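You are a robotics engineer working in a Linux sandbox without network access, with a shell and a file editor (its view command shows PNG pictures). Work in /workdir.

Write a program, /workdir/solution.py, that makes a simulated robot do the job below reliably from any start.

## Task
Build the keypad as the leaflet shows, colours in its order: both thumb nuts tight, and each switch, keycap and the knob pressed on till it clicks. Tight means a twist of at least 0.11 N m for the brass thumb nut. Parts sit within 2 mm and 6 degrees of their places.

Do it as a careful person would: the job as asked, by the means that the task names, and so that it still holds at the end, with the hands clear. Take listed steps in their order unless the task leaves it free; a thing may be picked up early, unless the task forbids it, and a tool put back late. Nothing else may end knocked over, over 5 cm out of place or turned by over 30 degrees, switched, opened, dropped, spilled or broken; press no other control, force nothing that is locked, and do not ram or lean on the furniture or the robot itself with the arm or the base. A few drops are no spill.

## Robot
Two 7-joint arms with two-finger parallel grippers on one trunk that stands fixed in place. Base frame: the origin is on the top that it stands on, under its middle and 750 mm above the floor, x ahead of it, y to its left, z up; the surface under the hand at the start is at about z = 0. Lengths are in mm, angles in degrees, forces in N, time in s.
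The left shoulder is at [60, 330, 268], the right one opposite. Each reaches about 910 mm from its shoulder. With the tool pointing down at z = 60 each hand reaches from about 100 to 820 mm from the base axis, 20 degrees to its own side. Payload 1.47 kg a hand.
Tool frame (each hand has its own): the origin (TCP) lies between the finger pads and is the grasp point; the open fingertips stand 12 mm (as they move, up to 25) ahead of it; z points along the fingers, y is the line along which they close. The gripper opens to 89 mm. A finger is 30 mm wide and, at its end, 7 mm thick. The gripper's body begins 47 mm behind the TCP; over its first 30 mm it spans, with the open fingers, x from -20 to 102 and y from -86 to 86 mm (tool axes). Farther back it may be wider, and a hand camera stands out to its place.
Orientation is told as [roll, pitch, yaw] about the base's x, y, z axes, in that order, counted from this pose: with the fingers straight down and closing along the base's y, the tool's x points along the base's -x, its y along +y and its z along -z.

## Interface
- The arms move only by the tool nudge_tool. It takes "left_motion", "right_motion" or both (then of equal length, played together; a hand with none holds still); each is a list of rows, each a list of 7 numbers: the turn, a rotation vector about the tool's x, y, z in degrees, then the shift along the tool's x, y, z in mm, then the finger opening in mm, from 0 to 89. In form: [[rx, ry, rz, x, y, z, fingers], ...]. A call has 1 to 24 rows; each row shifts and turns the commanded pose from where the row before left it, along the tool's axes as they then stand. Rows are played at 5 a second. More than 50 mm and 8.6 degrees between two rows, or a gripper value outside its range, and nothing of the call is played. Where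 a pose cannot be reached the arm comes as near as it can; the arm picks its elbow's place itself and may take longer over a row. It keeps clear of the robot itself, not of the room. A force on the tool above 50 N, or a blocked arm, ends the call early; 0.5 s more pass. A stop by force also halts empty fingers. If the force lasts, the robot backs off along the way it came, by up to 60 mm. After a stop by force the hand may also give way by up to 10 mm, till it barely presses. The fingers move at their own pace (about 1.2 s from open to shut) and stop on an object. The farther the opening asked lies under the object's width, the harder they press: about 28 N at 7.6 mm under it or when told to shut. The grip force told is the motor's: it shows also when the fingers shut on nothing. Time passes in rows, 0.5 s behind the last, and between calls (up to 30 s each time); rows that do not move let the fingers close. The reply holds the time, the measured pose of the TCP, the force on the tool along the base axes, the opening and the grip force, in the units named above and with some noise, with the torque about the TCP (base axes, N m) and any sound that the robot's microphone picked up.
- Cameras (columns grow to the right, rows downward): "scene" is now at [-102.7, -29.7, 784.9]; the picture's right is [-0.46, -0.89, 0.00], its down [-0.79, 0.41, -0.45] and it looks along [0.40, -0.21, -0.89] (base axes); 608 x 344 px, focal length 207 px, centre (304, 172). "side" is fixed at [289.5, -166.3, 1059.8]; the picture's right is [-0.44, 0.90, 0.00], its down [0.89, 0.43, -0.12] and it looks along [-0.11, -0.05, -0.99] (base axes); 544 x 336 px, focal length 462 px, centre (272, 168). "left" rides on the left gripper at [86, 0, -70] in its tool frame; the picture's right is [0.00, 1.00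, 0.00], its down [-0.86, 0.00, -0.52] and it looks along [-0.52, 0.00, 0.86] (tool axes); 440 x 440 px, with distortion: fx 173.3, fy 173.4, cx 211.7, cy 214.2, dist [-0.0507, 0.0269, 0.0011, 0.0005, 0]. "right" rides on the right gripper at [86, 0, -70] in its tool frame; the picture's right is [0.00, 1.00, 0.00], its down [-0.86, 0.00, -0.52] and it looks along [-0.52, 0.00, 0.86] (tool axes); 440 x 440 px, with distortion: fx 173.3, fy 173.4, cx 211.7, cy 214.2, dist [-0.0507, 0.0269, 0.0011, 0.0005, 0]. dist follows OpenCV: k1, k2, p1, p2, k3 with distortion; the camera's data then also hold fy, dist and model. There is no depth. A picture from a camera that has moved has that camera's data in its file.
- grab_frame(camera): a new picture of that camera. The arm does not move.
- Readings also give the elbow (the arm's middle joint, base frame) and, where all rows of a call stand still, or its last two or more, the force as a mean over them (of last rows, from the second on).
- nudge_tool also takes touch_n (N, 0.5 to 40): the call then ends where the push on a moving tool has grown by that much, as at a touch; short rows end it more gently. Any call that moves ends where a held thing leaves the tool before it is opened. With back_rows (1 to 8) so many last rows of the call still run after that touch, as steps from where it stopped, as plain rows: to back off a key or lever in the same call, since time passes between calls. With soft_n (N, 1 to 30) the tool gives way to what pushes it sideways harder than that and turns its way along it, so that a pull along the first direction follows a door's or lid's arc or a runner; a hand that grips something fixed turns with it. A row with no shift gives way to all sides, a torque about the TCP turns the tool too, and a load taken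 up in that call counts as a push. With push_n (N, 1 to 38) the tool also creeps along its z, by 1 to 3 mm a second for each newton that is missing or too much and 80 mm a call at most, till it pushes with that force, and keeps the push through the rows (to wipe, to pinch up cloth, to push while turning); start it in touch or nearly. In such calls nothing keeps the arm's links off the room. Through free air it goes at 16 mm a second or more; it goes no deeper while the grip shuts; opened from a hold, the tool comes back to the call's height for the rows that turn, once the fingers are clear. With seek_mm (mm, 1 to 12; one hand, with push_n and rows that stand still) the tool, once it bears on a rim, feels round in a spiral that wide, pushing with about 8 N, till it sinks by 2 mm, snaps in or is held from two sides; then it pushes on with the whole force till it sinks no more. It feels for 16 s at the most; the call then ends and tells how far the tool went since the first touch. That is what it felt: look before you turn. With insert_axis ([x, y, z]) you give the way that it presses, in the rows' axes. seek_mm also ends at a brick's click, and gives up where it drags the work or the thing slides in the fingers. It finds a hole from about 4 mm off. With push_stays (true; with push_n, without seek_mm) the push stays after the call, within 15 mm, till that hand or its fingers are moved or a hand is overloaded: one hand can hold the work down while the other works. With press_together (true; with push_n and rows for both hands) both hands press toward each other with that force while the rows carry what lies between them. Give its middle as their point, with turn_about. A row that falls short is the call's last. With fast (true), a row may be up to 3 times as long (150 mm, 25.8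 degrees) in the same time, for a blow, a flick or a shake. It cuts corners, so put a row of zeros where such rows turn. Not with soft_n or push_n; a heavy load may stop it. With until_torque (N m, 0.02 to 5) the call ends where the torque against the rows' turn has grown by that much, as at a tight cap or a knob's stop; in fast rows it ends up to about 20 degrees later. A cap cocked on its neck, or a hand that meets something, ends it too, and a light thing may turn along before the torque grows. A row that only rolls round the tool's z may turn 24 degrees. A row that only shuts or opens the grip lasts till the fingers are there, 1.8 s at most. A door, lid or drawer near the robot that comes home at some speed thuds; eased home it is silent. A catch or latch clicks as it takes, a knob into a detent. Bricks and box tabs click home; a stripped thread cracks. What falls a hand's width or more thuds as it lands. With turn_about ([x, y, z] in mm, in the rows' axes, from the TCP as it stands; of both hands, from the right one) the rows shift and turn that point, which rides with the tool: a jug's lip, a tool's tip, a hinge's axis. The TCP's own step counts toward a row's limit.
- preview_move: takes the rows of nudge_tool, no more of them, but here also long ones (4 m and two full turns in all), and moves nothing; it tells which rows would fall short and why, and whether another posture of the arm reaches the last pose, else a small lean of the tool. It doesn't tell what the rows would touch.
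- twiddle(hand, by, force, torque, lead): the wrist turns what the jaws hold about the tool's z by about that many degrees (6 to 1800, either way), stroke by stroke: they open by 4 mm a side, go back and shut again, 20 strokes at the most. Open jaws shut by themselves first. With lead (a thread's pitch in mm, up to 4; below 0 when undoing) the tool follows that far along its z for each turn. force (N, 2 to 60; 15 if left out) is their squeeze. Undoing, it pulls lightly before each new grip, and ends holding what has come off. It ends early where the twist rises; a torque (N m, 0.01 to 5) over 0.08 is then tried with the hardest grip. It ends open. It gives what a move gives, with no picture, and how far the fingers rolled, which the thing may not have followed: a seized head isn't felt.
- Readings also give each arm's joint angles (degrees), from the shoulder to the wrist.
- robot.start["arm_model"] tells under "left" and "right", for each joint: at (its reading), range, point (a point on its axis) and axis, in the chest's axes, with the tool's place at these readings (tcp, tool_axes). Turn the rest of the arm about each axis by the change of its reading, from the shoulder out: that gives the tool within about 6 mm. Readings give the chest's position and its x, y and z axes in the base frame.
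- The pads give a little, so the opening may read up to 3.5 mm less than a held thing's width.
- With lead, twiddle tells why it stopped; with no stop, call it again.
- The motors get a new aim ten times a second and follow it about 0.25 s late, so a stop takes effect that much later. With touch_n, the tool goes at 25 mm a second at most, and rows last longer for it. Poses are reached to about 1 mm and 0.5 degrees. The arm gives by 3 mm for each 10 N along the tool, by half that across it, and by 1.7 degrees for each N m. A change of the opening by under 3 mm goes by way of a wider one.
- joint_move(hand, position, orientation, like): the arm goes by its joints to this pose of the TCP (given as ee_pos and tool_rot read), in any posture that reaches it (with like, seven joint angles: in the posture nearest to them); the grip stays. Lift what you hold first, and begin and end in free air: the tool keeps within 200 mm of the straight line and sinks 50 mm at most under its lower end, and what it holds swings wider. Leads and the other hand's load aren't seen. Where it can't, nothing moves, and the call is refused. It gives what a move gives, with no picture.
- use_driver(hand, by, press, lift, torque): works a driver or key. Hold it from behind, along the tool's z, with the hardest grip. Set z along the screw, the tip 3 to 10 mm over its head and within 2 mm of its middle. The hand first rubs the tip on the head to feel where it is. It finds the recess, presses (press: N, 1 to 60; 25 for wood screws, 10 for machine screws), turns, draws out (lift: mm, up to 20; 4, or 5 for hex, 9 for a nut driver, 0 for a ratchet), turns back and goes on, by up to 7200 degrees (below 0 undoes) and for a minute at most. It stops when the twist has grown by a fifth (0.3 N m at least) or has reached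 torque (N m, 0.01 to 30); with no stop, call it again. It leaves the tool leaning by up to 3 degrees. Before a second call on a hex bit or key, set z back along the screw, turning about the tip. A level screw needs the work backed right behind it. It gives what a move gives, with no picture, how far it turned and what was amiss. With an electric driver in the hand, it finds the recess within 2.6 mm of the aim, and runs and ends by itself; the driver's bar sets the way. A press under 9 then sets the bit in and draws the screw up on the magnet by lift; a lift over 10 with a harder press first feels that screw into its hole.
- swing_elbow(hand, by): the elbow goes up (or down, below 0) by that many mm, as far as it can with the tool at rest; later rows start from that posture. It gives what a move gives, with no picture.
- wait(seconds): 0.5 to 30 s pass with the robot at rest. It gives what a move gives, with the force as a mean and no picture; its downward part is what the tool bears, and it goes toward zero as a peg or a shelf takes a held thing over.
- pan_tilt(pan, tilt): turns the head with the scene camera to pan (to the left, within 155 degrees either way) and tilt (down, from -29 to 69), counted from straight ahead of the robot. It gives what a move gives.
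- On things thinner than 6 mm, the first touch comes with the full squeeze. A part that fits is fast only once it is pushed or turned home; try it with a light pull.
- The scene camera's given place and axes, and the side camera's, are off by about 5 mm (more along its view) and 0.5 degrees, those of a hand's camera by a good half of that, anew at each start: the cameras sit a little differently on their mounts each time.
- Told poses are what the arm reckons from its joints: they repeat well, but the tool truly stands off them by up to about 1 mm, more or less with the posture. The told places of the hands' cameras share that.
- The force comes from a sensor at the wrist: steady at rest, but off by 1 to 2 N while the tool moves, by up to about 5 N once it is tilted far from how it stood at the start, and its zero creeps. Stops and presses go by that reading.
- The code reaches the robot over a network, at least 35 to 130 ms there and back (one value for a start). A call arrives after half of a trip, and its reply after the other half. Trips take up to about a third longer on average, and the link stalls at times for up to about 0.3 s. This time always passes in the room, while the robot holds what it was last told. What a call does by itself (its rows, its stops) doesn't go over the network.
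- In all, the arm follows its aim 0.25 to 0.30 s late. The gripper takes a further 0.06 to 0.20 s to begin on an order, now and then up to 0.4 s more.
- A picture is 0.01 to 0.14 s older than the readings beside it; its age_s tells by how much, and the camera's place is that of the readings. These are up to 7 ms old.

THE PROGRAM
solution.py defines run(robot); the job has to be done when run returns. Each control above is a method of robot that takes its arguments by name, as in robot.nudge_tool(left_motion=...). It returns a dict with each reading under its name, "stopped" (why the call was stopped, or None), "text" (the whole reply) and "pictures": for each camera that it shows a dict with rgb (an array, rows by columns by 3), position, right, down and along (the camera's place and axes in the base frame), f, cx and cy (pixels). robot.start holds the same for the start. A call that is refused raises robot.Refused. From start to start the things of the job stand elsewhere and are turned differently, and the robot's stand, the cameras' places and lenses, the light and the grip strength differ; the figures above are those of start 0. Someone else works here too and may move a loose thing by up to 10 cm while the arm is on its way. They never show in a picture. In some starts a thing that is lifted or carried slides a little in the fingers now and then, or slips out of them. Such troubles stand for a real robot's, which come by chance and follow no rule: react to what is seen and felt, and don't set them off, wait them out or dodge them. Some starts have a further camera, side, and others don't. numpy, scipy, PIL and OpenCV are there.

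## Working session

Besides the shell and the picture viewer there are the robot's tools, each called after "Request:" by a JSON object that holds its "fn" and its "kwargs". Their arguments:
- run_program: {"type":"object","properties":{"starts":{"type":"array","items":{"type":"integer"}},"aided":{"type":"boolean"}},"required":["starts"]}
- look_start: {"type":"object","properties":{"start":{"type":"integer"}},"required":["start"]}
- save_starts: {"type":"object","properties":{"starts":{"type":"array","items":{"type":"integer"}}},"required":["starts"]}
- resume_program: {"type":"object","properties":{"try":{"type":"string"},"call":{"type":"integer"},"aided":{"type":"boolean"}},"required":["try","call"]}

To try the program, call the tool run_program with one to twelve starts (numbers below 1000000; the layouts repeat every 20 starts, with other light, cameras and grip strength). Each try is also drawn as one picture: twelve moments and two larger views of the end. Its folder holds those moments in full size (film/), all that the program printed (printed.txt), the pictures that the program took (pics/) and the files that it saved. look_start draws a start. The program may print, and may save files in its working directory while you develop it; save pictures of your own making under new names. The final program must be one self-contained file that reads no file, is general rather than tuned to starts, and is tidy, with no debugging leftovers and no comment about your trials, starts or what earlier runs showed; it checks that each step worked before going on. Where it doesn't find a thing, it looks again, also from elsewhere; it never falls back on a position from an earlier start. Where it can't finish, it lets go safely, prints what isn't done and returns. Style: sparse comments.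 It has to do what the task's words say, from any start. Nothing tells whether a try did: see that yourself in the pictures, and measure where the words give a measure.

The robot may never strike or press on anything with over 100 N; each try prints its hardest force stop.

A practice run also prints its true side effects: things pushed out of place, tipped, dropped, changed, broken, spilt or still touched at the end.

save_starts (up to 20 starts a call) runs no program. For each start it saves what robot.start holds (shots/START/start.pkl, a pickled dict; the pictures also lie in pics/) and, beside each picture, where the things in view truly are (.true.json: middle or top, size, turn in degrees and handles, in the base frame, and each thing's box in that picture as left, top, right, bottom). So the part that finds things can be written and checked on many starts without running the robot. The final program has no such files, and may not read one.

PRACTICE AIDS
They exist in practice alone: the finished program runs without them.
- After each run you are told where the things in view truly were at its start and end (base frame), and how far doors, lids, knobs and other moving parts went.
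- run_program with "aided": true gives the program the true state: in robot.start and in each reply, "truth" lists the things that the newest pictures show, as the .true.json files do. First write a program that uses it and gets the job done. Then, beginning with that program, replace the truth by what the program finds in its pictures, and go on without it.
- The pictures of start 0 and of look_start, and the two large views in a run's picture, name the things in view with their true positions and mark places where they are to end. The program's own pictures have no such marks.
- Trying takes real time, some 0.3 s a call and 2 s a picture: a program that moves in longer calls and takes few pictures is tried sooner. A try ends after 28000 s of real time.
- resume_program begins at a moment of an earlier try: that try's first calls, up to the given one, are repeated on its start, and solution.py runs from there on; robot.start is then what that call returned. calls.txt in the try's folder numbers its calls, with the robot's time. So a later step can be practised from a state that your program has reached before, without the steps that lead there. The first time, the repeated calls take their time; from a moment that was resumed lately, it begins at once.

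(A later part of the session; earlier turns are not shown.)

```bash
cd /workdir; cat src/b_view.py
```

```text
# ---------------------------------------------------------------- the camera

class View:
    """One picture of the hand camera. All views share the correction of its mount."""
    MOUNT = np.array([86., 0., -70.])
    AXES = np.array([[0, 1, 0], [-.8572, 0, -.515], [-.515, 0, .8572]]).T

    def __init__(self, picture, pos, rot, opening, correction):
        self.rgb = picture['rgb'].astype(np.float32)
        self.focal = np.array([picture['f'], picture.get('fy', picture['f'])])
        self.centre = np.array([picture['cx'], picture['cy']])
        self.dist = np.array(picture.get('dist', np.zeros(5)), float)
        self.pos, self.rot, self.correction = pos, rot, correction
        self.free = np.full(self.rgb.shape[:2], 255, np.uint8)
        tip, half = tip_ahead(opening), opening / 2
        finger = [[x, half + y, tip - z] for x in (-17, 17) for y, z in ((-.5, -1), (9, -1), (-.5, 35), (17, 30))]
        link = [[x, half + y, tip - z] for x in (-17, 17) for y, z in ((-5, 33), (20, 30), (38, 60), (38, 75), (-25, 75))]
        for outline, side in product((finger, link), (-1, 1)):
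            self.hide(pos + (np.array(outline) * [1, side, 1]) @ rot.T)
        self.free[int(self.project(pos + rot @ [33, 0, -47])[1]):] = 0

    def hide(self, points):
        cv2.fillConvexPoly(self.free, cv2.convexHull(np.int32(self.project(points).round())), 0)

    @property
    def eye(self):
        return self.pos + self.rot @ (self.MOUNT + self.correction[:3])

    @property
    def axes(self):
        return self.rot @ self.AXES @ turn(self.correction[3:])

    def project(self, points):
        local = (points - self.eye) @ self.axes
        x, y = np.moveaxis(np.clip(local[..., :2] / np.maximum(local[..., 2:], 1), -2.5, 2.5), -1, 0)
        k1, k2, p1, p2, k3 = self.dist
        r2 = x * x + y * y
        gain = 1 + r2 * (k1 + r2 * (k2 + r2 * k3))
        return self.centre + self.focal * np.stack([x * gain + 2 * p1 * x * y + p2 * (r2 + 2 * x * x),
                                                    y * gain + 2 * p2 * x * y + p1 * (r2 + 2 * y * y)], -1)

    def sample(self, pixels, image=None):
        image = self.rgb if image is None else image
        grid = np.float32(pixels).reshape(len(pixels), -1, 2)
        return cv2.remap(image, grid, None, cv2.INTER_LINEAR).reshape(pixels.shape[:-1] + image.shape[2:])

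    def sees(self, pixels):
        return self.sample(pixels, self.free) == 255

    def sharpness(self, points):
        """Pixels per mm, discounted for a slanting look."""
        rays = points - self.eye
        return self.focal[0] * rays[..., 2] ** 2 / norm(rays) ** 3


def grid(origin, across, along, size, step=1.):
    """Points of a plane patch: rows run across, columns along."""
    rows, columns = (np.arange(0, length, step) for length in size)
    return origin + rows[:, None, None] * across + columns[:, None] * along


def mosaic(views, points):
    """Colours at the points, each from the views that see it best."""
    total, weights = np.zeros(points.shape, np.float32), np.full(points.shape[:-1], 1e-20, np.float32)
    for view in views:
        pixels = view.project(points)
        weight = view.sees(pixels) * view.sharpness(points) ** 12
        total += weight[..., None] * view.sample(pixels)
        weights += weight
    return total / weights[..., None]


def blueness(rgb):
    return (rgb[..., 2] - rgb[..., 0]) / (rgb.sum(-1) + 60)


def greenness(rgb):
    return (rgb[..., 1] - np.maximum(rgb[..., 0], rgb[..., 2])) / (rgb.sum(-1) + 60)


def paleness(rgb):
    return np.log(rgb.min(-1) + 30) / 6


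def locate(image, points, boxes, yaws):
    """Best place of a pattern of weighted boxes (x, y, length, width, weight): score, position, yaw."""
    step, best = norm(points[0, 1] - points[0, 0]), (-np.inf,)
    reach = max(np.hypot(abs(x) + length / 2, abs(y) + width / 2) for x, y, length, width, _ in boxes) // step * step + step
    span = np.arange(-reach, reach + step / 2, step)
    for yaw in yaws:
        local = np.stack(np.meshgrid(span, span, indexing='ij'), -1) @ spin(yaw)[:2, :2]
        kernel = np.zeros(local.shape[:2], np.float32)
        for x, y, length, width, weight in boxes:
            cover = np.clip((np.array([length, width]) / 2 - abs(local - [x, y])) / step + .5, 0, 1).prod(-1)
            kernel += weight * cover / cover.sum()
        score = cv2.filter2D(image, -1, kernel, borderType=cv2.BORDER_REPLICATE)
        peak = np.unravel_index(score.argmax(), score.shape)
        if score[peak] > best[0]:
            best = score[peak], points[peak], yaw
    return best


# ---------------------------------------------------------------- the long parts, by their edges

def box_edges(x, y, length, width, z, spacing=8., inward=False, printed=False):
    """Points on a rectangle, each with the normal that leads out of the material and whether it is flat print."""
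    rows = []
    for axis, side in product((0, 1), (-1, 1)):
        half = np.array([length, width]) / 2
        for along in np.linspace(-1, 1, max(2, int(2 * half[1 - axis] / spacing))) * max(.3, half[1 - axis] - 3.5):
            normal = side * np.eye(3)[axis]
            rows.append(np.r_[[x, y, z] + half[axis] * normal + along * np.eye(3)[1 - axis], -normal if inward else normal, printed])
    return np.array(rows)


def printed_ring(x, radius):
    normals = [spin(angle)[:, 0] for angle in range(0, 360, 30)]
    return np.array([[*([x, 0, 0] + radius * normal), *-normal, True] for normal in normals])


class Body:
    """Something rigid with a pose. The long parts have x along the row of keys, toward the knob."""

    def __init__(self, pos, rot, edges=None, tint=None):
        self.pos, self.rot, self.edges, self.tint = np.array(pos, float), rot, edges, tint
        self.match, self.plain_reach = 0., 2.

    def at(self, *local):
        return self.pos + self.rot @ local

    def covers(self, points, length, width):
        return np.all(abs((points - self.pos) @ spin(self.yaw))[..., :2] < [length / 2, width / 2], -1)

    @property
    def yaw(self):
        return heading(self.rot[:, 0])

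    @property
    def tilt(self):
        return tilt_of(self.rot[:, 2])

    def within(self, frame):
        """This pose in the axes of another body, or of the hand."""
        return Body((self.pos - frame.pos) @ frame.rot, frame.rot.T @ self.rot)

    def tool_for(self, pos, rot):
        """Where the tool must be to bring this pose, given in its axes, to that one."""
        rot = rot @ self.rot.T
        return pos - rot @ self.pos, rot

    def moved(self, change):
        return self.pos + change[:3], turn(change[3:]) @ self.rot

    def trace(self, view, reach):
        """Look for print and for the edges that face away from the camera: their model points, pixels and normals."""
        points, normals = self.pos + self.edges[:, :3] @ self.rot.T, self.edges[:, 3:6] @ self.rot.T
        pixels = view.project(points)
        along = view.project(points + .2 * np.cross(self.rot[:, 2], normals)) - pixels
        along /= norm(along)[:, None] + 1e-9
        across = along[:, ::-1] * [1, -1]
        across *= np.sign(np.sum((view.project(points + .2 * normals) - pixels) * across, 1))[:, None]
        offsets = np.arange(-reach - 1, reach + 1.01, .25)
        patch = pixels[:, None, None] + offsets[:, None, None] * across[:, None, None] + np.c_[[-1, 0, 1]] * along[:, None, None]
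        colours = view.sample(patch).mean(2)
        if self.tint and reach > self.plain_reach:
            slope = 400 * (self.tint(colours[:, :-6]) - self.tint(colours[:, 6:]))
        else:
            slope = norm(colours[:, :-6] - colours[:, 6:])
        peak = slope[:, 1:-1].argmax(1) + 1
        before, top, after = (slope[np.arange(len(peak)), peak + i] for i in (-1, 0, 1))
        offset = offsets[peak + 3] + .125 * (before - after) / np.minimum(before - 2 * top + after, -1e-6)
        rays = points - view.eye
        away = np.sum(rays * normals, 1) / norm(rays) + self.edges[:, 6] > -.04
        shown = away & view.sees(patch).all((1, 2)) & (view.sharpness(points) > .2)
        found = shown & (top >= np.maximum(before, after)) & (top > 10)
        return self.edges[found, :3], (pixels + offset[:, None] * across)[found], across[found], shown.sum()


LEVEL, FREE, FIXED = np.array([1, 1, 0, 0, 0, 1.]), np.ones(6), np.zeros(6)


def fit_edges(bodies, views, reaches, slack=LEVEL, mount_slack=FIXED):
    """Move the bodies, and the camera's mount if it has slack, till their edges lie on those in the pictures."""
    correction = views[0].correction
    for reach in reaches:
        traces = [(i, view, *body.trace(view, reach)) for i, body in enumerate(bodies) for view in views]
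        first = correction.copy()
        scale = np.r_[np.tile(slack * [10, 10, 10, 8, 8, 8], len(bodies)), mount_slack * [4, 4, 4, .7, .7, .7]]
        loose = scale > 0

        def unpack(values):
            changes = np.zeros(len(scale))
            changes[loose] = values * scale[loose]
            correction[:] = first + changes[-6:]
            return [body.moved(change) for body, change in zip(bodies, changes.reshape(-1, 6))]

        def misses(values):
            poses = unpack(values)
            return [np.sum((view.project(poses[i][0] + points @ poses[i][1].T) - pixels) * normals, 1)
                    for i, view, points, pixels, normals, _ in traces]

        values = least_squares(lambda values: np.concatenate(misses(values) + [.3 * values]), np.zeros(loose.sum()),
                               loss='cauchy', f_scale=reach / 4, max_nfev=8).x
        close = [np.sum(abs(miss) < .6) for miss in misses(values)]
        for i, (body, pose) in enumerate(zip(bodies, unpack(values))):
            own = slice(i * len(views), (i + 1) * len(views))
            body.pos, body.rot = pose
            body.match = sum(close[own]) / max(20, sum(trace[-1] for trace in traces[own]))


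STUD, ENCODER, HOLES = 93., 58.9, -65.8 + 19.02 * np.arange(6)
LENGTH, WIDTH, BOARD_THICK, PLATE_THICK, MAT_Z, SLAB_Z = 210., 42., 1.6, 5., 6., 22.8
MAT_SIZE = 660., 170.
CASE_EDGES = box_edges(0, 0, 214, 44, 0)
BOARD_EDGES = np.vstack([box_edges(0, 0, LENGTH - .4, WIDTH - .4, 0), *(printed_ring(x, 5.85) for x in (-STUD, STUD))])
BOARD_PRINT = np.vstack([box_edges(45.6, -13.3, 8.8, 8.8, 0, 3, True, True), *(box_edges(x, 11.6, 4, 2.3, 0, 8, True, True) for x in HOLES)])
PLATE_EDGES = np.vstack([box_edges(0, 0, LENGTH, WIDTH, 0), *(box_edges(x, 0, 14, 14, 0, 4, True) for x in (*HOLES, ENCODER))])


def table(z, step):
    return grid(np.array([40., -800., z]), *np.eye(3)[:2], (420, 1120), step)


def find_case(views):
    points = table(SLAB_Z, 3.)
    score, pos, yaw = locate(blueness(mosaic(views, points)), points, [(0, 0, 206, 36, 1), (0, 25, 206, 6, -.5), (0, -25, 206, 6, -.5)],
                             range(-130, -49, 2))
    return Body(pos, spin(yaw), CASE_EDGES, blueness), score


def find_mat(views, yaw):
    points = table(MAT_Z, 2.)
    sides = [(0, y, 640, 6, w) for y, w in ((-82, 1), (82, 1), (-88, -1), (88, -1))]
    ends = [(x, 0, 6, 160, w) for x, w in ((-327, 1), (327, 1), (-333, -1), (333, -1))]
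    score, pos, yaw = locate(paleness(mosaic(views, points)), points, sides + ends, yaw + np.arange(-6, 7))
    return Body(pos, spin(yaw), box_edges(0, 0, *MAT_SIZE, 0, 20), paleness), score


def find_plate(views):
    pattern = [(x, y, 11, width, weight) for x in (*HOLES, ENCODER) for y, width, weight in ((0, 11, -2), (13, 10, 1), (-13, 10, 1))]
    pattern += [(x + 9.5, 0, 3, 11, 2) for x in HOLES] + [(x, 0, 11, 11, -12 / 7) for x in (*HOLES, ENCODER)]
    finds = []
    for z in (21, 11):
        points = table(z, 2.)
        finds.append(locate(paleness(mosaic(views, points)), points, pattern, range(-180, 180, 3)))
    score, pos, yaw = max(finds, key=lambda find: find[0])
    return Body(pos, spin(yaw), PLATE_EDGES), score


def find_board(views):
    points = table(12, 3.)
    score, pos, yaw = locate(np.clip(greenness(mosaic(views, points)), 0, .08), points, [(0, 0, LENGTH, WIDTH, 1), (0, 0, 240, 72, -.5)],
                             range(-180, 0, 3))
    return Body(pos, spin(yaw), BOARD_EDGES, greenness), score


def face_encoder(board, views):
    """Turn the board's axes so that x points to the end where the encoder hides the green."""
    def green(x):
        return np.median(greenness(mosaic(views, grid(board.at(x - 5, -5, 5), *board.rot.T[:2], (11, 11)))))

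    if green(ENCODER) > green(-ENCODER):
        board.rot = board.rot @ spin(180)
    board.edges = np.vstack([BOARD_EDGES, BOARD_PRINT])
    fit_edges([board], views, (3, 2, 1.5), FREE)
```

```bash
cd /workdir; cat src/c_parts.py
```

```text
# ---------------------------------------------------------------- the small parts, by drawing and comparing

HUES = {'red': 0, 'yellow': 43, 'green': 135, 'blue': 218, 'purple': 275}
COLOURS = [*HUES, 'white']
MAIN, DARK, LIGHT = np.eye(3)
UPRIGHT = np.array([1, 1, 1, 0, 0, 1.])
SURE = .7


def square(half, other=None):
    return np.array([[1, 1], [-1, 1], [-1, -1], [1, -1]]) * [half, other or half]


def disc(radius):
    return np.array([spin(angle)[:2, 0] for angle in range(0, 360, 24)]) * radius * 1.007


class Shape:
    """A stack of tapered prisms (z, z, outline, outline, paint) with flat marks (z, outline, paint) on its ends."""

    def __init__(self, kind, colour, layers, marks, rests):
        self.kind, self.colour, self.rests = kind, colour, rests
        self.name = f'{colour} {kind}'
        self.round = len(layers[0][2]) > 4
        self.height = max(layer[1] for layer in layers)
        self.width = 2 * max(layer[2].max() for layer in layers)
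        faces = []
        for z0, z1, low, high, paint in layers:
            low, high = np.insert(low, 2, z0, 1), np.insert(high, 2, z1, 1)
            walls = [np.array([low[i - 1], low[i], high[i], high[i - 1]]) for i in range(len(low))]
            faces += [(face, paint, (z0 + z1) / 2) for face in (*walls, high, low[::-1])]
        for z, outline, paint in marks:
            faces.append((np.insert(outline if z else outline[::-1], 2, z, 1), paint, z or -1))
        self.points = np.vstack([face for face, _, _ in faces]) - UP * self.height / 2
        self.starts = np.cumsum([0] + [len(face) for face, _, _ in faces])
        self.normals = np.array([np.cross(face[1] - face[0], face[2] - face[1]) for face, _, _ in faces])
        self.normals /= norm(self.normals)[:, None]
        self.paints = 255 * np.array([paint for _, paint, _ in faces])
        self.levels = np.array([level for _, _, level in faces]) - self.height / 2

    def depth(self, rot):
        """How far it reaches under its middle."""
        return -(self.points @ rot[2]).min()


def switch(colour):
    stem = [(11.3, 15.2, bar, bar, MAIN) for bar in (square(2.1, .6), square(.6, 2.1))]
    return Shape('switch', colour, [(0, 1, square(5.9), square(6.8), DARK), (1, 5.4, square(6.8), square(6.8), DARK),
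                                    (5.4, 6.2, square(7.5), square(7.5), MAIN), (6.2, 10.7, square(7.5), square(6.5), MAIN),
                                    (10.7, 11.3, square(3.35), square(3.35), DARK), *stem], [], (78, 105, 137))


def keycap(colour):
    bars, slant = [square(3.75, .45), square(.45, 3.75)], spin(45)[:2, :2]
    symbol = {'green': [(disc(3.05), LIGHT)], 'red': [(square(2.8), LIGHT)], 'purple': [(square(2.7) @ slant, LIGHT)],
              'blue': [(disc(3.5), LIGHT), (disc(2.05), MAIN)], 'yellow': [(bar, DARK) for bar in bars],
              'white': [(bar @ slant, DARK) for bar in bars]}[colour]
    return Shape('keycap', colour, [(0, 10.3, square(9), square(8.2), MAIN), (10.3, 12, square(8.2), square(6.8), MAIN)],
                 [(12, *mark) for mark in symbol], (95, 180))


SHAPES = {shape.name: shape for shape in [
    *map(switch, COLOURS), *map(keycap, COLOURS),
    Shape('nut', 'brass', [(0, 3, disc(5.6), disc(5.6), MAIN), (3, 11, disc(7.6), disc(7.6), MAIN)],
          [(z, disc(2.55), DARK) for z in (0, 11)], (90, 180)),
    Shape('knob', 'black', [(0, 16, disc(10.3), disc(10.3), MAIN)], [(0, disc(3.2), DARK)], (90,))]}


class Patch:
    """The window of a view around a point."""
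    ZOOM = 4
    BALL = np.array([point / norm(point) for point in np.array(list(product((-1, 0, 1), repeat=3))) if point.any()])

    def __init__(self, view, point, mat, radius=18):
        self.view, self.eye = view, view.eye
        ball = view.project(point + radius * self.BALL)
        self.corner = ball.min(0).round()
        width, height = np.clip(ball.max(0) - self.corner + 1, 8, 90).astype(int)
        pixels = self.corner + np.stack(np.meshgrid(np.arange(width), np.arange(height)), -1)
        self.rgb = cv2.GaussianBlur(view.sample(pixels), (5, 5), .7)
        self.ramp = np.float32(3 * (pixels - self.corner) / [width, height])
        self.free = np.float32(view.sees(pixels))
        window = self.filled(cv2.convexHull(np.float32(ball))[:, 0])
        self.weight = (window * self.free).ravel()
        self.shown = self.weight.sum() / max(1, window.sum())
        self.spread = max(1.5, np.sqrt(window.sum()) / 13)
        self.light = max(40., np.percentile(self.rgb.mean(-1), 70))
        half = np.array(MAT_SIZE) / 2
        rim = np.clip(((point - mat.pos) @ mat.rot)[:2] + disc(45), -half, half)
        on_mat = cv2.GaussianBlur(self.filled(view.project(mat.pos + rim @ mat.rot.T[:2])), (5, 5), 1)
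        self.zones = [zone for zone in (on_mat, 1 - on_mat) if zone.max() > .01]
        self.blank = self.robust(self.rgb - self.backdrop(self.free))

    def filled(self, outline):
        canvas = np.zeros(self.free.shape, np.float32)
        return cv2.fillPoly(canvas, [np.int32((outline - self.corner) * 16)], 1, shift=4)

    def backdrop(self, weight):
        """The smooth ground, on and off the mat, continued from the weighted pixels."""
        ground = 0
        for zone in self.zones:
            sums = np.dstack([self.rgb, np.ones_like(zone)]) * (weight * zone ** 2)[..., None]
            sums = cv2.GaussianBlur(sums, (0, 0), self.spread) + 1e-3 * sums.mean((0, 1)) + 1e-9
            ground = ground + zone[..., None] * sums[..., :3] / sums[..., 3:]
        return ground

    def robust(self, miss):
        miss = miss.reshape(-1, 3) / self.light
        miss = miss - .5 * (miss @ np.full((3, 1), 1 / 3, np.float32))
        return miss * (self.weight / (1 + np.einsum('ij,ij->i', miss, miss) / .02) ** .25)[:, None]

    def draw(self, shape, pos, rot):
        """How much of each pixel each paint covers, and which way the main paint faces there."""
        pixels = self.view.project(pos + shape.points @ rot.T)
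        pixels = np.int32(((pixels - self.corner + .5) * self.ZOOM - .5) * 16)
        eye = (self.eye - pos) @ rot
        facing = np.einsum('ij,ij->i', eye - shape.points[shape.starts[:-1]], shape.normals) > 0
        slopes = (127 * (shape.normals @ rot.T + 1) * shape.paints[:, :1] / 255).tolist()
        paints = shape.paints.tolist()
        height, width = self.free.shape
        canvas = np.zeros((2, height * self.ZOOM, width * self.ZOOM, 3), np.uint8)
        for i in np.argsort(-abs(shape.levels - eye[2]), kind='stable'):
            if facing[i]:
                outline = pixels[shape.starts[i]:shape.starts[i + 1]]
                cv2.fillConvexPoly(canvas[0], outline, paints[i], shift=4)
                cv2.fillConvexPoly(canvas[1], outline, slopes[i], shift=4)
        return [cv2.GaussianBlur(np.float32(cv2.resize(layer, (width, height), interpolation=cv2.INTER_AREA)) / 255, (7, 7), 1)
                for layer in canvas]

    def compare(self, shape, pos, rot):
        """Misses between the picture and the part at this pose, lit as suits it best; also its main colour."""
        cover, slope = self.draw(shape, pos, rot)
        rest = np.clip(1 - cover.sum(-1), 0, 1)
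        own = (self.rgb - rest[..., None] * self.backdrop(rest ** 6 * self.free)).reshape(-1, 3)
        terms = np.dstack([cover, 2 * slope - cover[..., :1], cover[..., :1] * self.ramp]).reshape(-1, 8)
        terms[:, 3:] -= terms[:, :1] * terms[:, 3:].sum(0) / (terms[:, 0].sum() + 1e-3)
        main = {'black': .4, 'white': 1.3}.get(shape.colour, 1)
        usual = self.light * np.array([[main], [.4], [1.5], *[[0]] * 5])
        trust = np.array([[1e-3 if main == 1 else 2], [2], [.5], *[[.3]] * 3, [1], [1]])
        weighted = terms.T * self.weight
        colours = np.linalg.solve(weighted @ terms + np.diagflat(trust), weighted @ own + trust * usual)
        odd = .2 * np.sqrt(trust) * (colours - usual) / self.light
        return np.vstack([self.robust(own - np.float32(terms @ colours)), odd]), colours, rest

    def outline(self, rest):
        """Contrast across a silhouette, on its fainter sides."""
        rows, columns = np.indices(rest.shape)
        middle = [np.average(index, weights=1.001 - rest) for index in (rows, columns)]
        sectors = np.floor(np.arctan2(rows - middle[0], columns - middle[1]) * 4 / np.pi) % 8
        bands = [(rest > low) & (rest < high) & (self.free > 0) for low, high in ((.03, .3), (.7, .97))]
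        steps = [norm(np.subtract(*(self.rgb[band & (sectors == i)].mean(0) for band in bands)))
                 for i in range(8) if all((band & (sectors == i)).any() for band in bands)]
        return np.percentile(steps or [0], 20) / self.light


class Part(Body):
    """A small part; its position is the middle of its axis."""

    def __init__(self, shape, pos, rot):
        super().__init__(pos, rot)
        self.shape, self.edge, self.visits = shape, 0., 0

    @property
    def credit(self):
        return self.match * min(1, self.edge / .2)

    def misses(self, patches, change=FIXED):
        pos, rot = self.moved(change)
        return np.concatenate([patch.compare(self.shape, pos, rot)[0] for patch in patches]).ravel()

    def rate(self, patches):
        """Note what is left unexplained in the windows, and the share of its own pixels' detail that the part explains."""
        misses, self.colours, self.rests = zip(*(patch.compare(self.shape, self.pos, self.rot) for patch in patches))
        self.cost = sum(np.sum(miss ** 2) for miss in misses)
        masks = [rest.ravel() < .97 for rest in self.rests]
        left = sum(np.sum(miss[:len(mask)][mask] ** 2) for miss, mask in zip(misses, masks))
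        self.match = 1 - left / sum(np.sum(patch.blank[mask] ** 2) + 1e-6 for patch, mask in zip(patches, masks))
        return self

    def fit(self, patches, slack, rounds=6):
        probes = np.diag(slack * [.4, .4, .4, 3, 3, 3])[slack > 0]
        misses = self.misses(patches)
        for _ in range(rounds):
            slopes = np.array([self.misses(patches, probe) - self.misses(patches, -probe) for probe in probes]) / 2
            gram = slopes @ slopes.T
            step = -np.linalg.solve(gram + (.004 * np.trace(gram) + 1e-9) * np.eye(len(probes)), slopes @ misses)
            trials = [(self.misses(patches, gain * step @ probes), gain) for gain in (1, 2.2)]
            better, gain = min(trials, key=lambda trial: trial[0] @ trial[0])
            if better @ better >= misses @ misses:
                break
            misses, (self.pos, self.rot) = better, self.moved(gain * step @ probes)
            if abs(gain * step).max() < .2:
                break
        return self.rate(patches)


def patches_at(views, point, mat, count):
    patches = [Patch(view, point, mat) for view in sorted(views, key=lambda view: -view.sharpness(point))
               if view.sharpness(point) > .3 and view.sees(view.project(point[None]))[0]]
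    return [patch for patch in patches if patch.shown > .6][:count]


def chroma(rgb):
    """Hue and saturation as a vector."""
    hue, saturation, _ = cv2.cvtColor(np.float32([[rgb]]), cv2.COLOR_RGB2HSV)[0, 0]
    return saturation * spin(hue)[:2, 0]


def colour_name(rgb):
    """Name of the strongest colour among white-balanced pixels; None where all are grey."""
    rgb = rgb.reshape(-1, 3)
    strength = np.ptp(rgb, axis=1) / (rgb.max(1) + 20)
    tint = chroma(rgb[strength >= np.percentile(strength, 70)].mean(0))
    return min(HUES, key=lambda name: abs(wrap(heading(tint) - HUES[name]))) if norm(tint) > .38 else None


def bulk_map(image, known, on_mat):
    """Contrast of whatever is thicker than a line against the mat or the table under it."""
    def kernel(size):
        return cv2.getStructuringElement(cv2.MORPH_ELLIPSE, (size, size))

    contrast = np.full(known.shape, .3, np.float32)
    for zone in map(np.uint8, (on_mat, ~on_mat)):
        inside = (known & (cv2.erode(zone, kernel(7)) > 0))[..., None]
        sums = cv2.blur(cv2.blur(np.dstack([image, np.ones_like(contrast)]) * inside, (45, 45)), (45, 45))
        filled = np.where(inside, image, sums[..., :3] / (sums[..., 3:] + 1e-6))
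        backdrop = np.float32(cv2.medianBlur(np.uint8(filled.clip(0, 255)), 45))
        miss = (image - backdrop) / (backdrop.mean(-1, keepdims=True) + 30)
        contrast = np.minimum(contrast, norm(miss - .5 * miss.mean(-1, keepdims=True)) + 1 - cv2.dilate(zone, kernel(9)))
    return cv2.morphologyEx(cv2.morphologyEx(contrast * known, cv2.MORPH_CLOSE, kernel(5)), cv2.MORPH_OPEN, kernel(7))


def floor_at(mat, points, margin=0):
    return MAT_Z * mat.covers(points, *np.add(MAT_SIZE, 2 * margin))


def may_lean(part, mat):
    return part.match < SURE or floor_at(mat, part.pos, 12) != floor_at(mat, part.pos, -6)


def recognise(views, spot, mat, white, thorough):
    """The part that best explains what the views show at a spot; only a thorough search tries tipped poses."""
    patches = patches_at(views, spot, mat, 3 if thorough else 2)
    if not patches:
        return None
    view = patches[0].view
    colour = colour_name(view.sample(view.project(grid(spot - [6, 6, 0], *np.eye(3)[:2], (13, 13)))) / white)
    names = [f'{colour or "white"} {kind}' for kind in ('switch', 'keycap')]
    shapes = [SHAPES[name] for name in names + {'yellow': ['brass nut'], None: ['black knob']}.get(colour, [])]

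    def guess(shape, point, rot):
        z = floor_at(mat, point) + shape.depth(rot)
        return Part(shape, point + (view.eye - point) * (z - point[2]) / (view.eye[2] - point[2]), rot).rate(patches[:1])

    def doubt(part):
        foot = part.pos[2] - part.shape.depth(part.rot)
        hover = min(abs(foot - floor_at(mat, part.pos, margin)) for margin in (-6, 4))
        return part.cost * (1 + .08 * (part.tilt > 1) + .1 * np.clip(hover - 1.2, 0, 2))

    def best(parts, count):
        return sorted(parts, key=doubt)[:count]

    finds = []
    for shape in shapes:
        seed, = best([guess(shape, spot + [x, y, 0], spin(20)) for x, y in product((-4, 0, 4), repeat=2)], 1)
        seed, = best([guess(shape, seed.pos, spin(yaw)) for yaw in range(0, 1 if shape.round else 90, 15)], 1)
        finds.append(seed.fit(patches[:1], LEVEL).fit(patches, UPRIGHT if len(patches) > 1 else LEVEL))
    upright_part, = best(finds, 1)
    if thorough and may_lean(upright_part, mat):
        for shape in shapes:
            seeds = [guess(shape, upright_part.pos, spin(yaw) @ turn([0, tilt, 0])) for tilt in (*shape.rests, 30) for yaw in range(0, 360, 20)]
            seeds = best([seed.fit(patches[:2], LEVEL, 2) for seed in best(seeds, 8)], 2)
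            finds += [part for part in (seed.fit(patches, FREE, 9) for seed in seeds) if part.tilt > 12]
    part, = best(finds, 1)
    part.edge = np.mean([patch.outline(rest) for patch, rest in zip(patches, part.rests)])
    return part
```

```bash
cd /workdir; cat src/d_bench.py
```

```text
# ---------------------------------------------------------------- the work place

class Bench:
    """What is known of the work place, and the ways to look at it."""

    def __init__(self, robot, hand):
        self.robot, self.hand = robot, hand
        self.correction = np.zeros(6)
        self.ground = table(11, 1.)
        self.clutter = np.zeros(self.ground.shape[:2], np.float32)
        self.parts, self.high_views = [], []
        self.mat = self.case = self.keypad = self.white = None

    def snap(self):
        hand = self.hand
        picture = self.robot.grab_frame(camera=hand.side)['pictures'][hand.side]
        return View(picture, hand.pos, hand.rot, hand.width, self.correction)

    def look(self, point, z=TRAVEL_Z, back=View.MOUNT[0], yaw=None):
        """Picture of a point with the TCP about that far past it; by default from straight above."""
        options = []
        for angle, past in product(range(0, 360, 30), (0, 25, 55, 86, 110, 125)):
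            pose = at_height(point, z) - past * upright(angle)[:, 0], upright(angle)
            options.append((.5 * abs(past - back) + (0 if yaw is None else abs(wrap(angle - yaw))), [pose], None, pose))
        for _ in range(3):
            pose, flipped = self.hand.choose(options)
            with suppress(Trouble):
                self.hand.travel(*pose, flipped)
                return self.snap()
        raise Trouble('the camera cannot get there')

    def survey(self, points, z):
        """Pictures that show all the points well, as far as the arm can get to them."""
        views = []
        for point in points:
            ring = point + np.insert(disc(20), 2, 0, 1)
            if not any(view.sharpness(point) > .65 * view.sharpness(at_height(view.eye, point[2])) and view.sees(view.project(ring)).all()
                       for view in views):
                with suppress(Trouble):
                    views.append(self.look(point, z))
        return views

    def overview(self, x=230.):
        self.high_views = self.survey([np.array([x, y, 0]) for y in range(-620, 141, 40)], 260)

    def explore(self):
        """Find the case and the mat, and calibrate the camera's mount on the case."""
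        for x in (230., 300., 170.):
            self.overview(x)
            self.case, case_score = find_case(self.high_views)
            self.mat, mat_score = find_mat(self.high_views, self.case.yaw)
            if case_score > .08 and mat_score > .1:
                break
        else:
            raise Trouble('the case is not to be seen')
        fit_edges([self.case, self.mat], self.high_views, (4, 2))
        self.hand.wall = self.mat.at(-130, MAT_SIZE[1] / 2 + 9, 0)
        views = self.high_views + [self.look(self.case.pos, 105, 0, self.case.yaw + angle) for angle in (180, 270, 0, 60)]
        fit_edges([self.case], views, (8, 5, 3, 2, 1.5), LEVEL, FREE)
        fit_edges([self.mat], views, (3, 2))
        greys = mosaic(views, grid(self.mat.at(-320, -80, 0), *self.mat.rot.T[:2], (640, 160), 4))
        self.white = np.median(greys, (0, 1)) / np.median(greys, (0, 1)).mean()

    def read_leaflet(self):
        """The colours of the keys, from the leaflet's view of the keypad from above."""
        slope, along = self.mat.rot @ [0, .5, .866], self.mat.rot[:, 0]
        page = grid(at_height(self.mat.at(-120, MAT_SIZE[1] / 2 + 9, 0), 3), slope, along, (110, 460), 1.)
        frame = [(0, y, 98, 3, weight) for offset, weight in ((7.5, -1), (12.5, 2), (17, -1)) for y in (-offset, offset)]
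        frame += [(x, 0, 3, 24, weight) for offset, weight in ((49.5, 1), (54, -1)) for x in (-offset, offset)]
        for x, z in ((200, 100), (170, 130), (60, 100), (-80, 100)):
            view = self.look(self.mat.at(x, 68, 0), z, 0, self.mat.yaw + 180)
            score, centre, _ = locate(-blueness(mosaic([view], page) / self.white), page, frame, (90,))
            keys = [mosaic([view], grid(centre + .46 * x * along - 3 * (slope + along), slope, along, (6.5, 6.5), .5)) for x in HOLES]
            paper = np.median(mosaic([view], grid(centre - 25 * along + 17 * slope, slope, along, (6, 50))), (0, 1)) + 1
            tints = [chroma(key.mean((0, 1)) / paper) for key in keys]
            fits = [{'white': -norm(tint), **{name: tint @ spin(hue)[:2, 0] for name, hue in HUES.items()}} for tint in tints]
            order = max(permutations(COLOURS), key=lambda order: sum(fit[name] for fit, name in zip(fits, order)))
            if score > .4 and all(fit[name] > (-.15 if name == 'white' else .8 * norm(tint)) for fit, name, tint in zip(fits, order, tints)):
                return order
        raise Trouble('the leaflet could not be read')

    def measure(self, body):
        views = [self.look(body.pos)]
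        for side in (-1, 1):
            with suppress(Trouble):
                views.append(self.look(body.at(80 * side, 40 * side, 0)))
        if self.case.covers(body.pos, 60, 30):
            body.plain_reach = 0  # on the case only its colour tells the board's rim from the case's
        fit_edges([body], views, (12, 8, 5, 3, 2, 1.5), FREE)
        return views

    def locate_long(self, finder):
        """Find the board or the plate from above and measure it from close by."""
        for attempt in range(4):
            if attempt or not self.high_views:
                self.overview((230., 230., 160., 290.)[attempt])
            body, _ = finder(self.high_views)
            fit_edges([body], self.high_views, (6, 4, 2), FREE * .3)
            views = self.measure(body)
            if body.match > .6:
                return body, views
        raise Trouble('a long part is not to be seen')

    def refit(self, body, views, view):
        """Add a new picture to a long part's fit; tells whether it still lay where it was."""
        probe = Body(body.pos, body.rot, body.edges, body.tint)
        fit_edges([probe], [view], (5, 3, 2))
        if probe.match < .4 or max(norm(probe.at(x, 0, 0) - body.at(x, 0, 0)) for x in (-STUD, STUD)) > 2.5:
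            self.high_views = []
            return False
        fit_edges([body], views + [view], (2, 1.5), FREE)
        return True

    def sight(self, body, pos, rot, flipped):
        """Measure a level body in the posture of the coming step, since the arm's errors differ with the posture."""
        views = []
        for shift in (-70, 0, -140):
            with suppress(Trouble):
                self.hand.travel(pos + shift * rot[:, 0], rot, flipped)
                views.append(self.snap())
        if views:
            body.rot = spin(body.yaw)
            fit_edges([body], views, (6, 4, 2, 1.5), UPRIGHT)

    def lies_home(self, body, top):
        misses = [body.at(x, 0, 0) - at_height(self.case.at(x, 0, 0), top) for x in (-STUD, STUD)]
        return body.match > .4 and np.all(np.abs(misses) < [2.5, 2.5, 5])

    def track_keypad(self, views, first_free):
        """Measure the keypad by the plate's rim and the holes that are still free."""
        keypad = self.keypad
        rim = (abs(PLATE_EDGES[:, 1]) > 10) | (abs(PLATE_EDGES[:, 0]) > 90)
        keypad.edges = PLATE_EDGES[rim | (PLATE_EDGES[:, 0] > (np.inf if first_free is None else first_free - 9))]
        fit_edges([keypad], views, (4, 2, 1.5), LEVEL * .04)

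    def height_at(self, points):
        top = 24 if self.keypad is None else 50
        return np.max([floor_at(self.mat, points, 2), 24 * self.case.covers(points, 226, 66), top * self.case.covers(points, 212, 44)], 0)

    def clutter_at(self, points, image=None):
        cells = np.clip(np.int32(points - self.ground[0, 0] + .5)[..., :2], 0, np.array(self.clutter.shape) - 1)
        return (self.clutter if image is None else image)[cells[..., 0], cells[..., 1]]

    def scan(self, views, centre, reach, ignored=None):
        """Renew the map of obstacles around a point; gives the spots there that may be small parts."""
        row, column = np.int32(centre - self.ground[0, 0])[:2]
        window = np.s_[max(0, row - reach - 40):max(1, row + reach + 40), max(0, column - reach - 40):max(1, column + reach + 40)]
        points = self.ground[window]
        image = mosaic(views, points)
        known = cv2.erode(np.uint8(image.sum(-1) > 0), np.ones((5, 5))) > 0
        known &= ~self.case.covers(points, 226, 66) & (points[..., 0] < self.hand.wall[0] + 2)
        known &= (norm(points[..., :2] - self.hand.chain.shoulder[:2]) > 70) & (norm(points[..., :2]) > 54)
        if ignored:
            known &= ~ignored.covers(points, LENGTH + 12, WIDTH + 12)
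        bulk = bulk_map(image, known, floor_at(self.mat, points) > 0)
        fresh = known & (norm((points - centre)[..., :2]) < reach)
        self.clutter[window][fresh] = bulk[fresh]
        energy = cv2.GaussianBlur(bulk, (0, 0), 5.5)
        return points[fresh & (energy == cv2.dilate(energy, np.ones((19, 19)))) & (energy > .08)]

    def search(self, centre, reach, margin):
        """List the small parts around a point, up to a margin beside the mat."""
        def wanted(points):
            return (norm((points - centre)[..., :2]) < reach) & self.mat.covers(points, *np.add(MAT_SIZE, 2 * margin))

        points = self.ground[60:280:40, ::40].copy()
        points[1::2] = points[1::2, ::-1]
        views = self.survey([point for row in points[[4, 1, 2, 3, 0, 5]] for point in row[wanted(row)]], 120)
        spots = [spot for spot in self.scan(views, centre, reach) if wanted(spot)]
        finds = [recognise(views, spot, self.mat, self.white, False) for spot in spots]
        self.parts = [part for part in self.parts if not wanted(part.pos)] + [part for part in finds if part and part.credit > .05]

    def inspect(self, guess):
        """Look closely at a listed place and correct the list; gives the part there and its pictures."""
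        self.parts.remove(guess)
        views = [self.look(guess.pos)]
        spots = [spot for spot in self.scan(views, guess.pos, 50) if norm((spot - guess.pos)[:2]) < 16]
        spot = min(spots, key=lambda spot: norm(spot - guess.pos), default=guess.pos)
        part = recognise(views, spot, self.mat, self.white, False)
        if part and spots and may_lean(part, self.mat):
            views.append(self.look(spot, 75, 0, heading(views[0].rot[:, 1])))
            part = recognise(views, spot, self.mat, self.white, True)
        if not part or part.credit < .2:
            return None, views
        part.visits = guess.visits + 1
        self.parts = [other for other in self.parts if norm(other.pos - part.pos) > 10] + [part]
        return part, views

    def confirm(self, part, views, view):
        """Add a new picture to a small part's fit; tells whether it still lay where it was."""
        before, patch = part.pos, Patch(view, part.pos, self.mat)
        patches = patches_at(views, part.pos, self.mat, 2) + [patch]
        part.fit(patches, FREE if part.tilt > 1 else UPRIGHT)
        floor = min((0, MAT_Z), key=lambda z: abs(part.pos[2] - part.shape.height / 2 - z))
        if part.tilt < 1 and abs(part.pos[2] - part.shape.height / 2 - floor) < 2.5:
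            part.pos = at_height(part.pos, floor + part.shape.height / 2)
            part.fit(patches, LEVEL)
        alone = Part(part.shape, part.pos, part.rot).fit([patch], LEVEL)
        return alone.match > .25 and norm(alone.pos - part.pos) < 1.5 and norm((part.pos - before)[:2]) < 3

    def paint(self, points, radius, value):
        for row, column in np.int32(points - self.ground[0, 0])[:, :2].tolist():
            cv2.circle(self.clutter, (column, row), radius, value, -1)

    def shun(self, pos, rot, opening):
        self.paint(pos + np.outer((-1, 1), rot[:, 1]) * (opening / 2 + 4), 6, .3)

    def forget(self, part):
        if part in self.parts:
            self.parts.remove(part)
            self.paint(part.pos[None], 15, 0)

    def expect(self, shape, pos):
        part = Part(shape, at_height(pos, 11), np.eye(3))
        part.match = part.edge = 1
        self.parts.append(part)
        self.paint(pos[None], 10, .3)

    def find(self, name):
        """Inspect the likeliest places for a part, and search anew, ever wider, while it is at none of them."""
        shape, lost = SHAPES[name], []

        def promise(part):
            if part.shape is shape:
                return 1 + part.credit - .1 * part.visits
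            alike = {part.shape.colour, shape.colour}
            unsure = not part.visits and part.match < SURE
            return part.credit * (not part.visits) * (len(alike) == 1 or unsure and alike in ({'white', 'black'}, {'yellow', 'brass'}))

        for margin in (40, 130, 130, 130):
            while max(map(promise, self.parts), default=0) > .05:
                guess = max(self.parts, key=promise)
                part, views = self.inspect(guess)
                if part and part.shape is shape:
                    return part, views
                if guess.shape is shape and guess.credit > .45 and not lost:
                    lost.append(guess)
                    self.search(guess.pos, 130, 130)
            self.search(self.mat.pos, 600, margin if not self.parts else 130)
        raise Trouble(f'the {name} is not to be seen')

    def free_places(self, near):
        """Clear places on the mat, the nearest first."""
        crowd = cv2.dilate(self.clutter, cv2.getStructuringElement(cv2.MORPH_ELLIPSE, (57, 57)))
        points = self.ground[::20, ::20].reshape(-1, 3)
        points = points[(floor_at(self.mat, points, -22) > 0) & ~self.case.covers(points, 290, 130)]
        costs = 400 * np.maximum(.07, self.clutter_at(points, crowd)) + .05 * norm(points - near)
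        return [(costs[i], at_height(points[i], MAT_Z)) for i in np.argsort(costs)[:24]]
```

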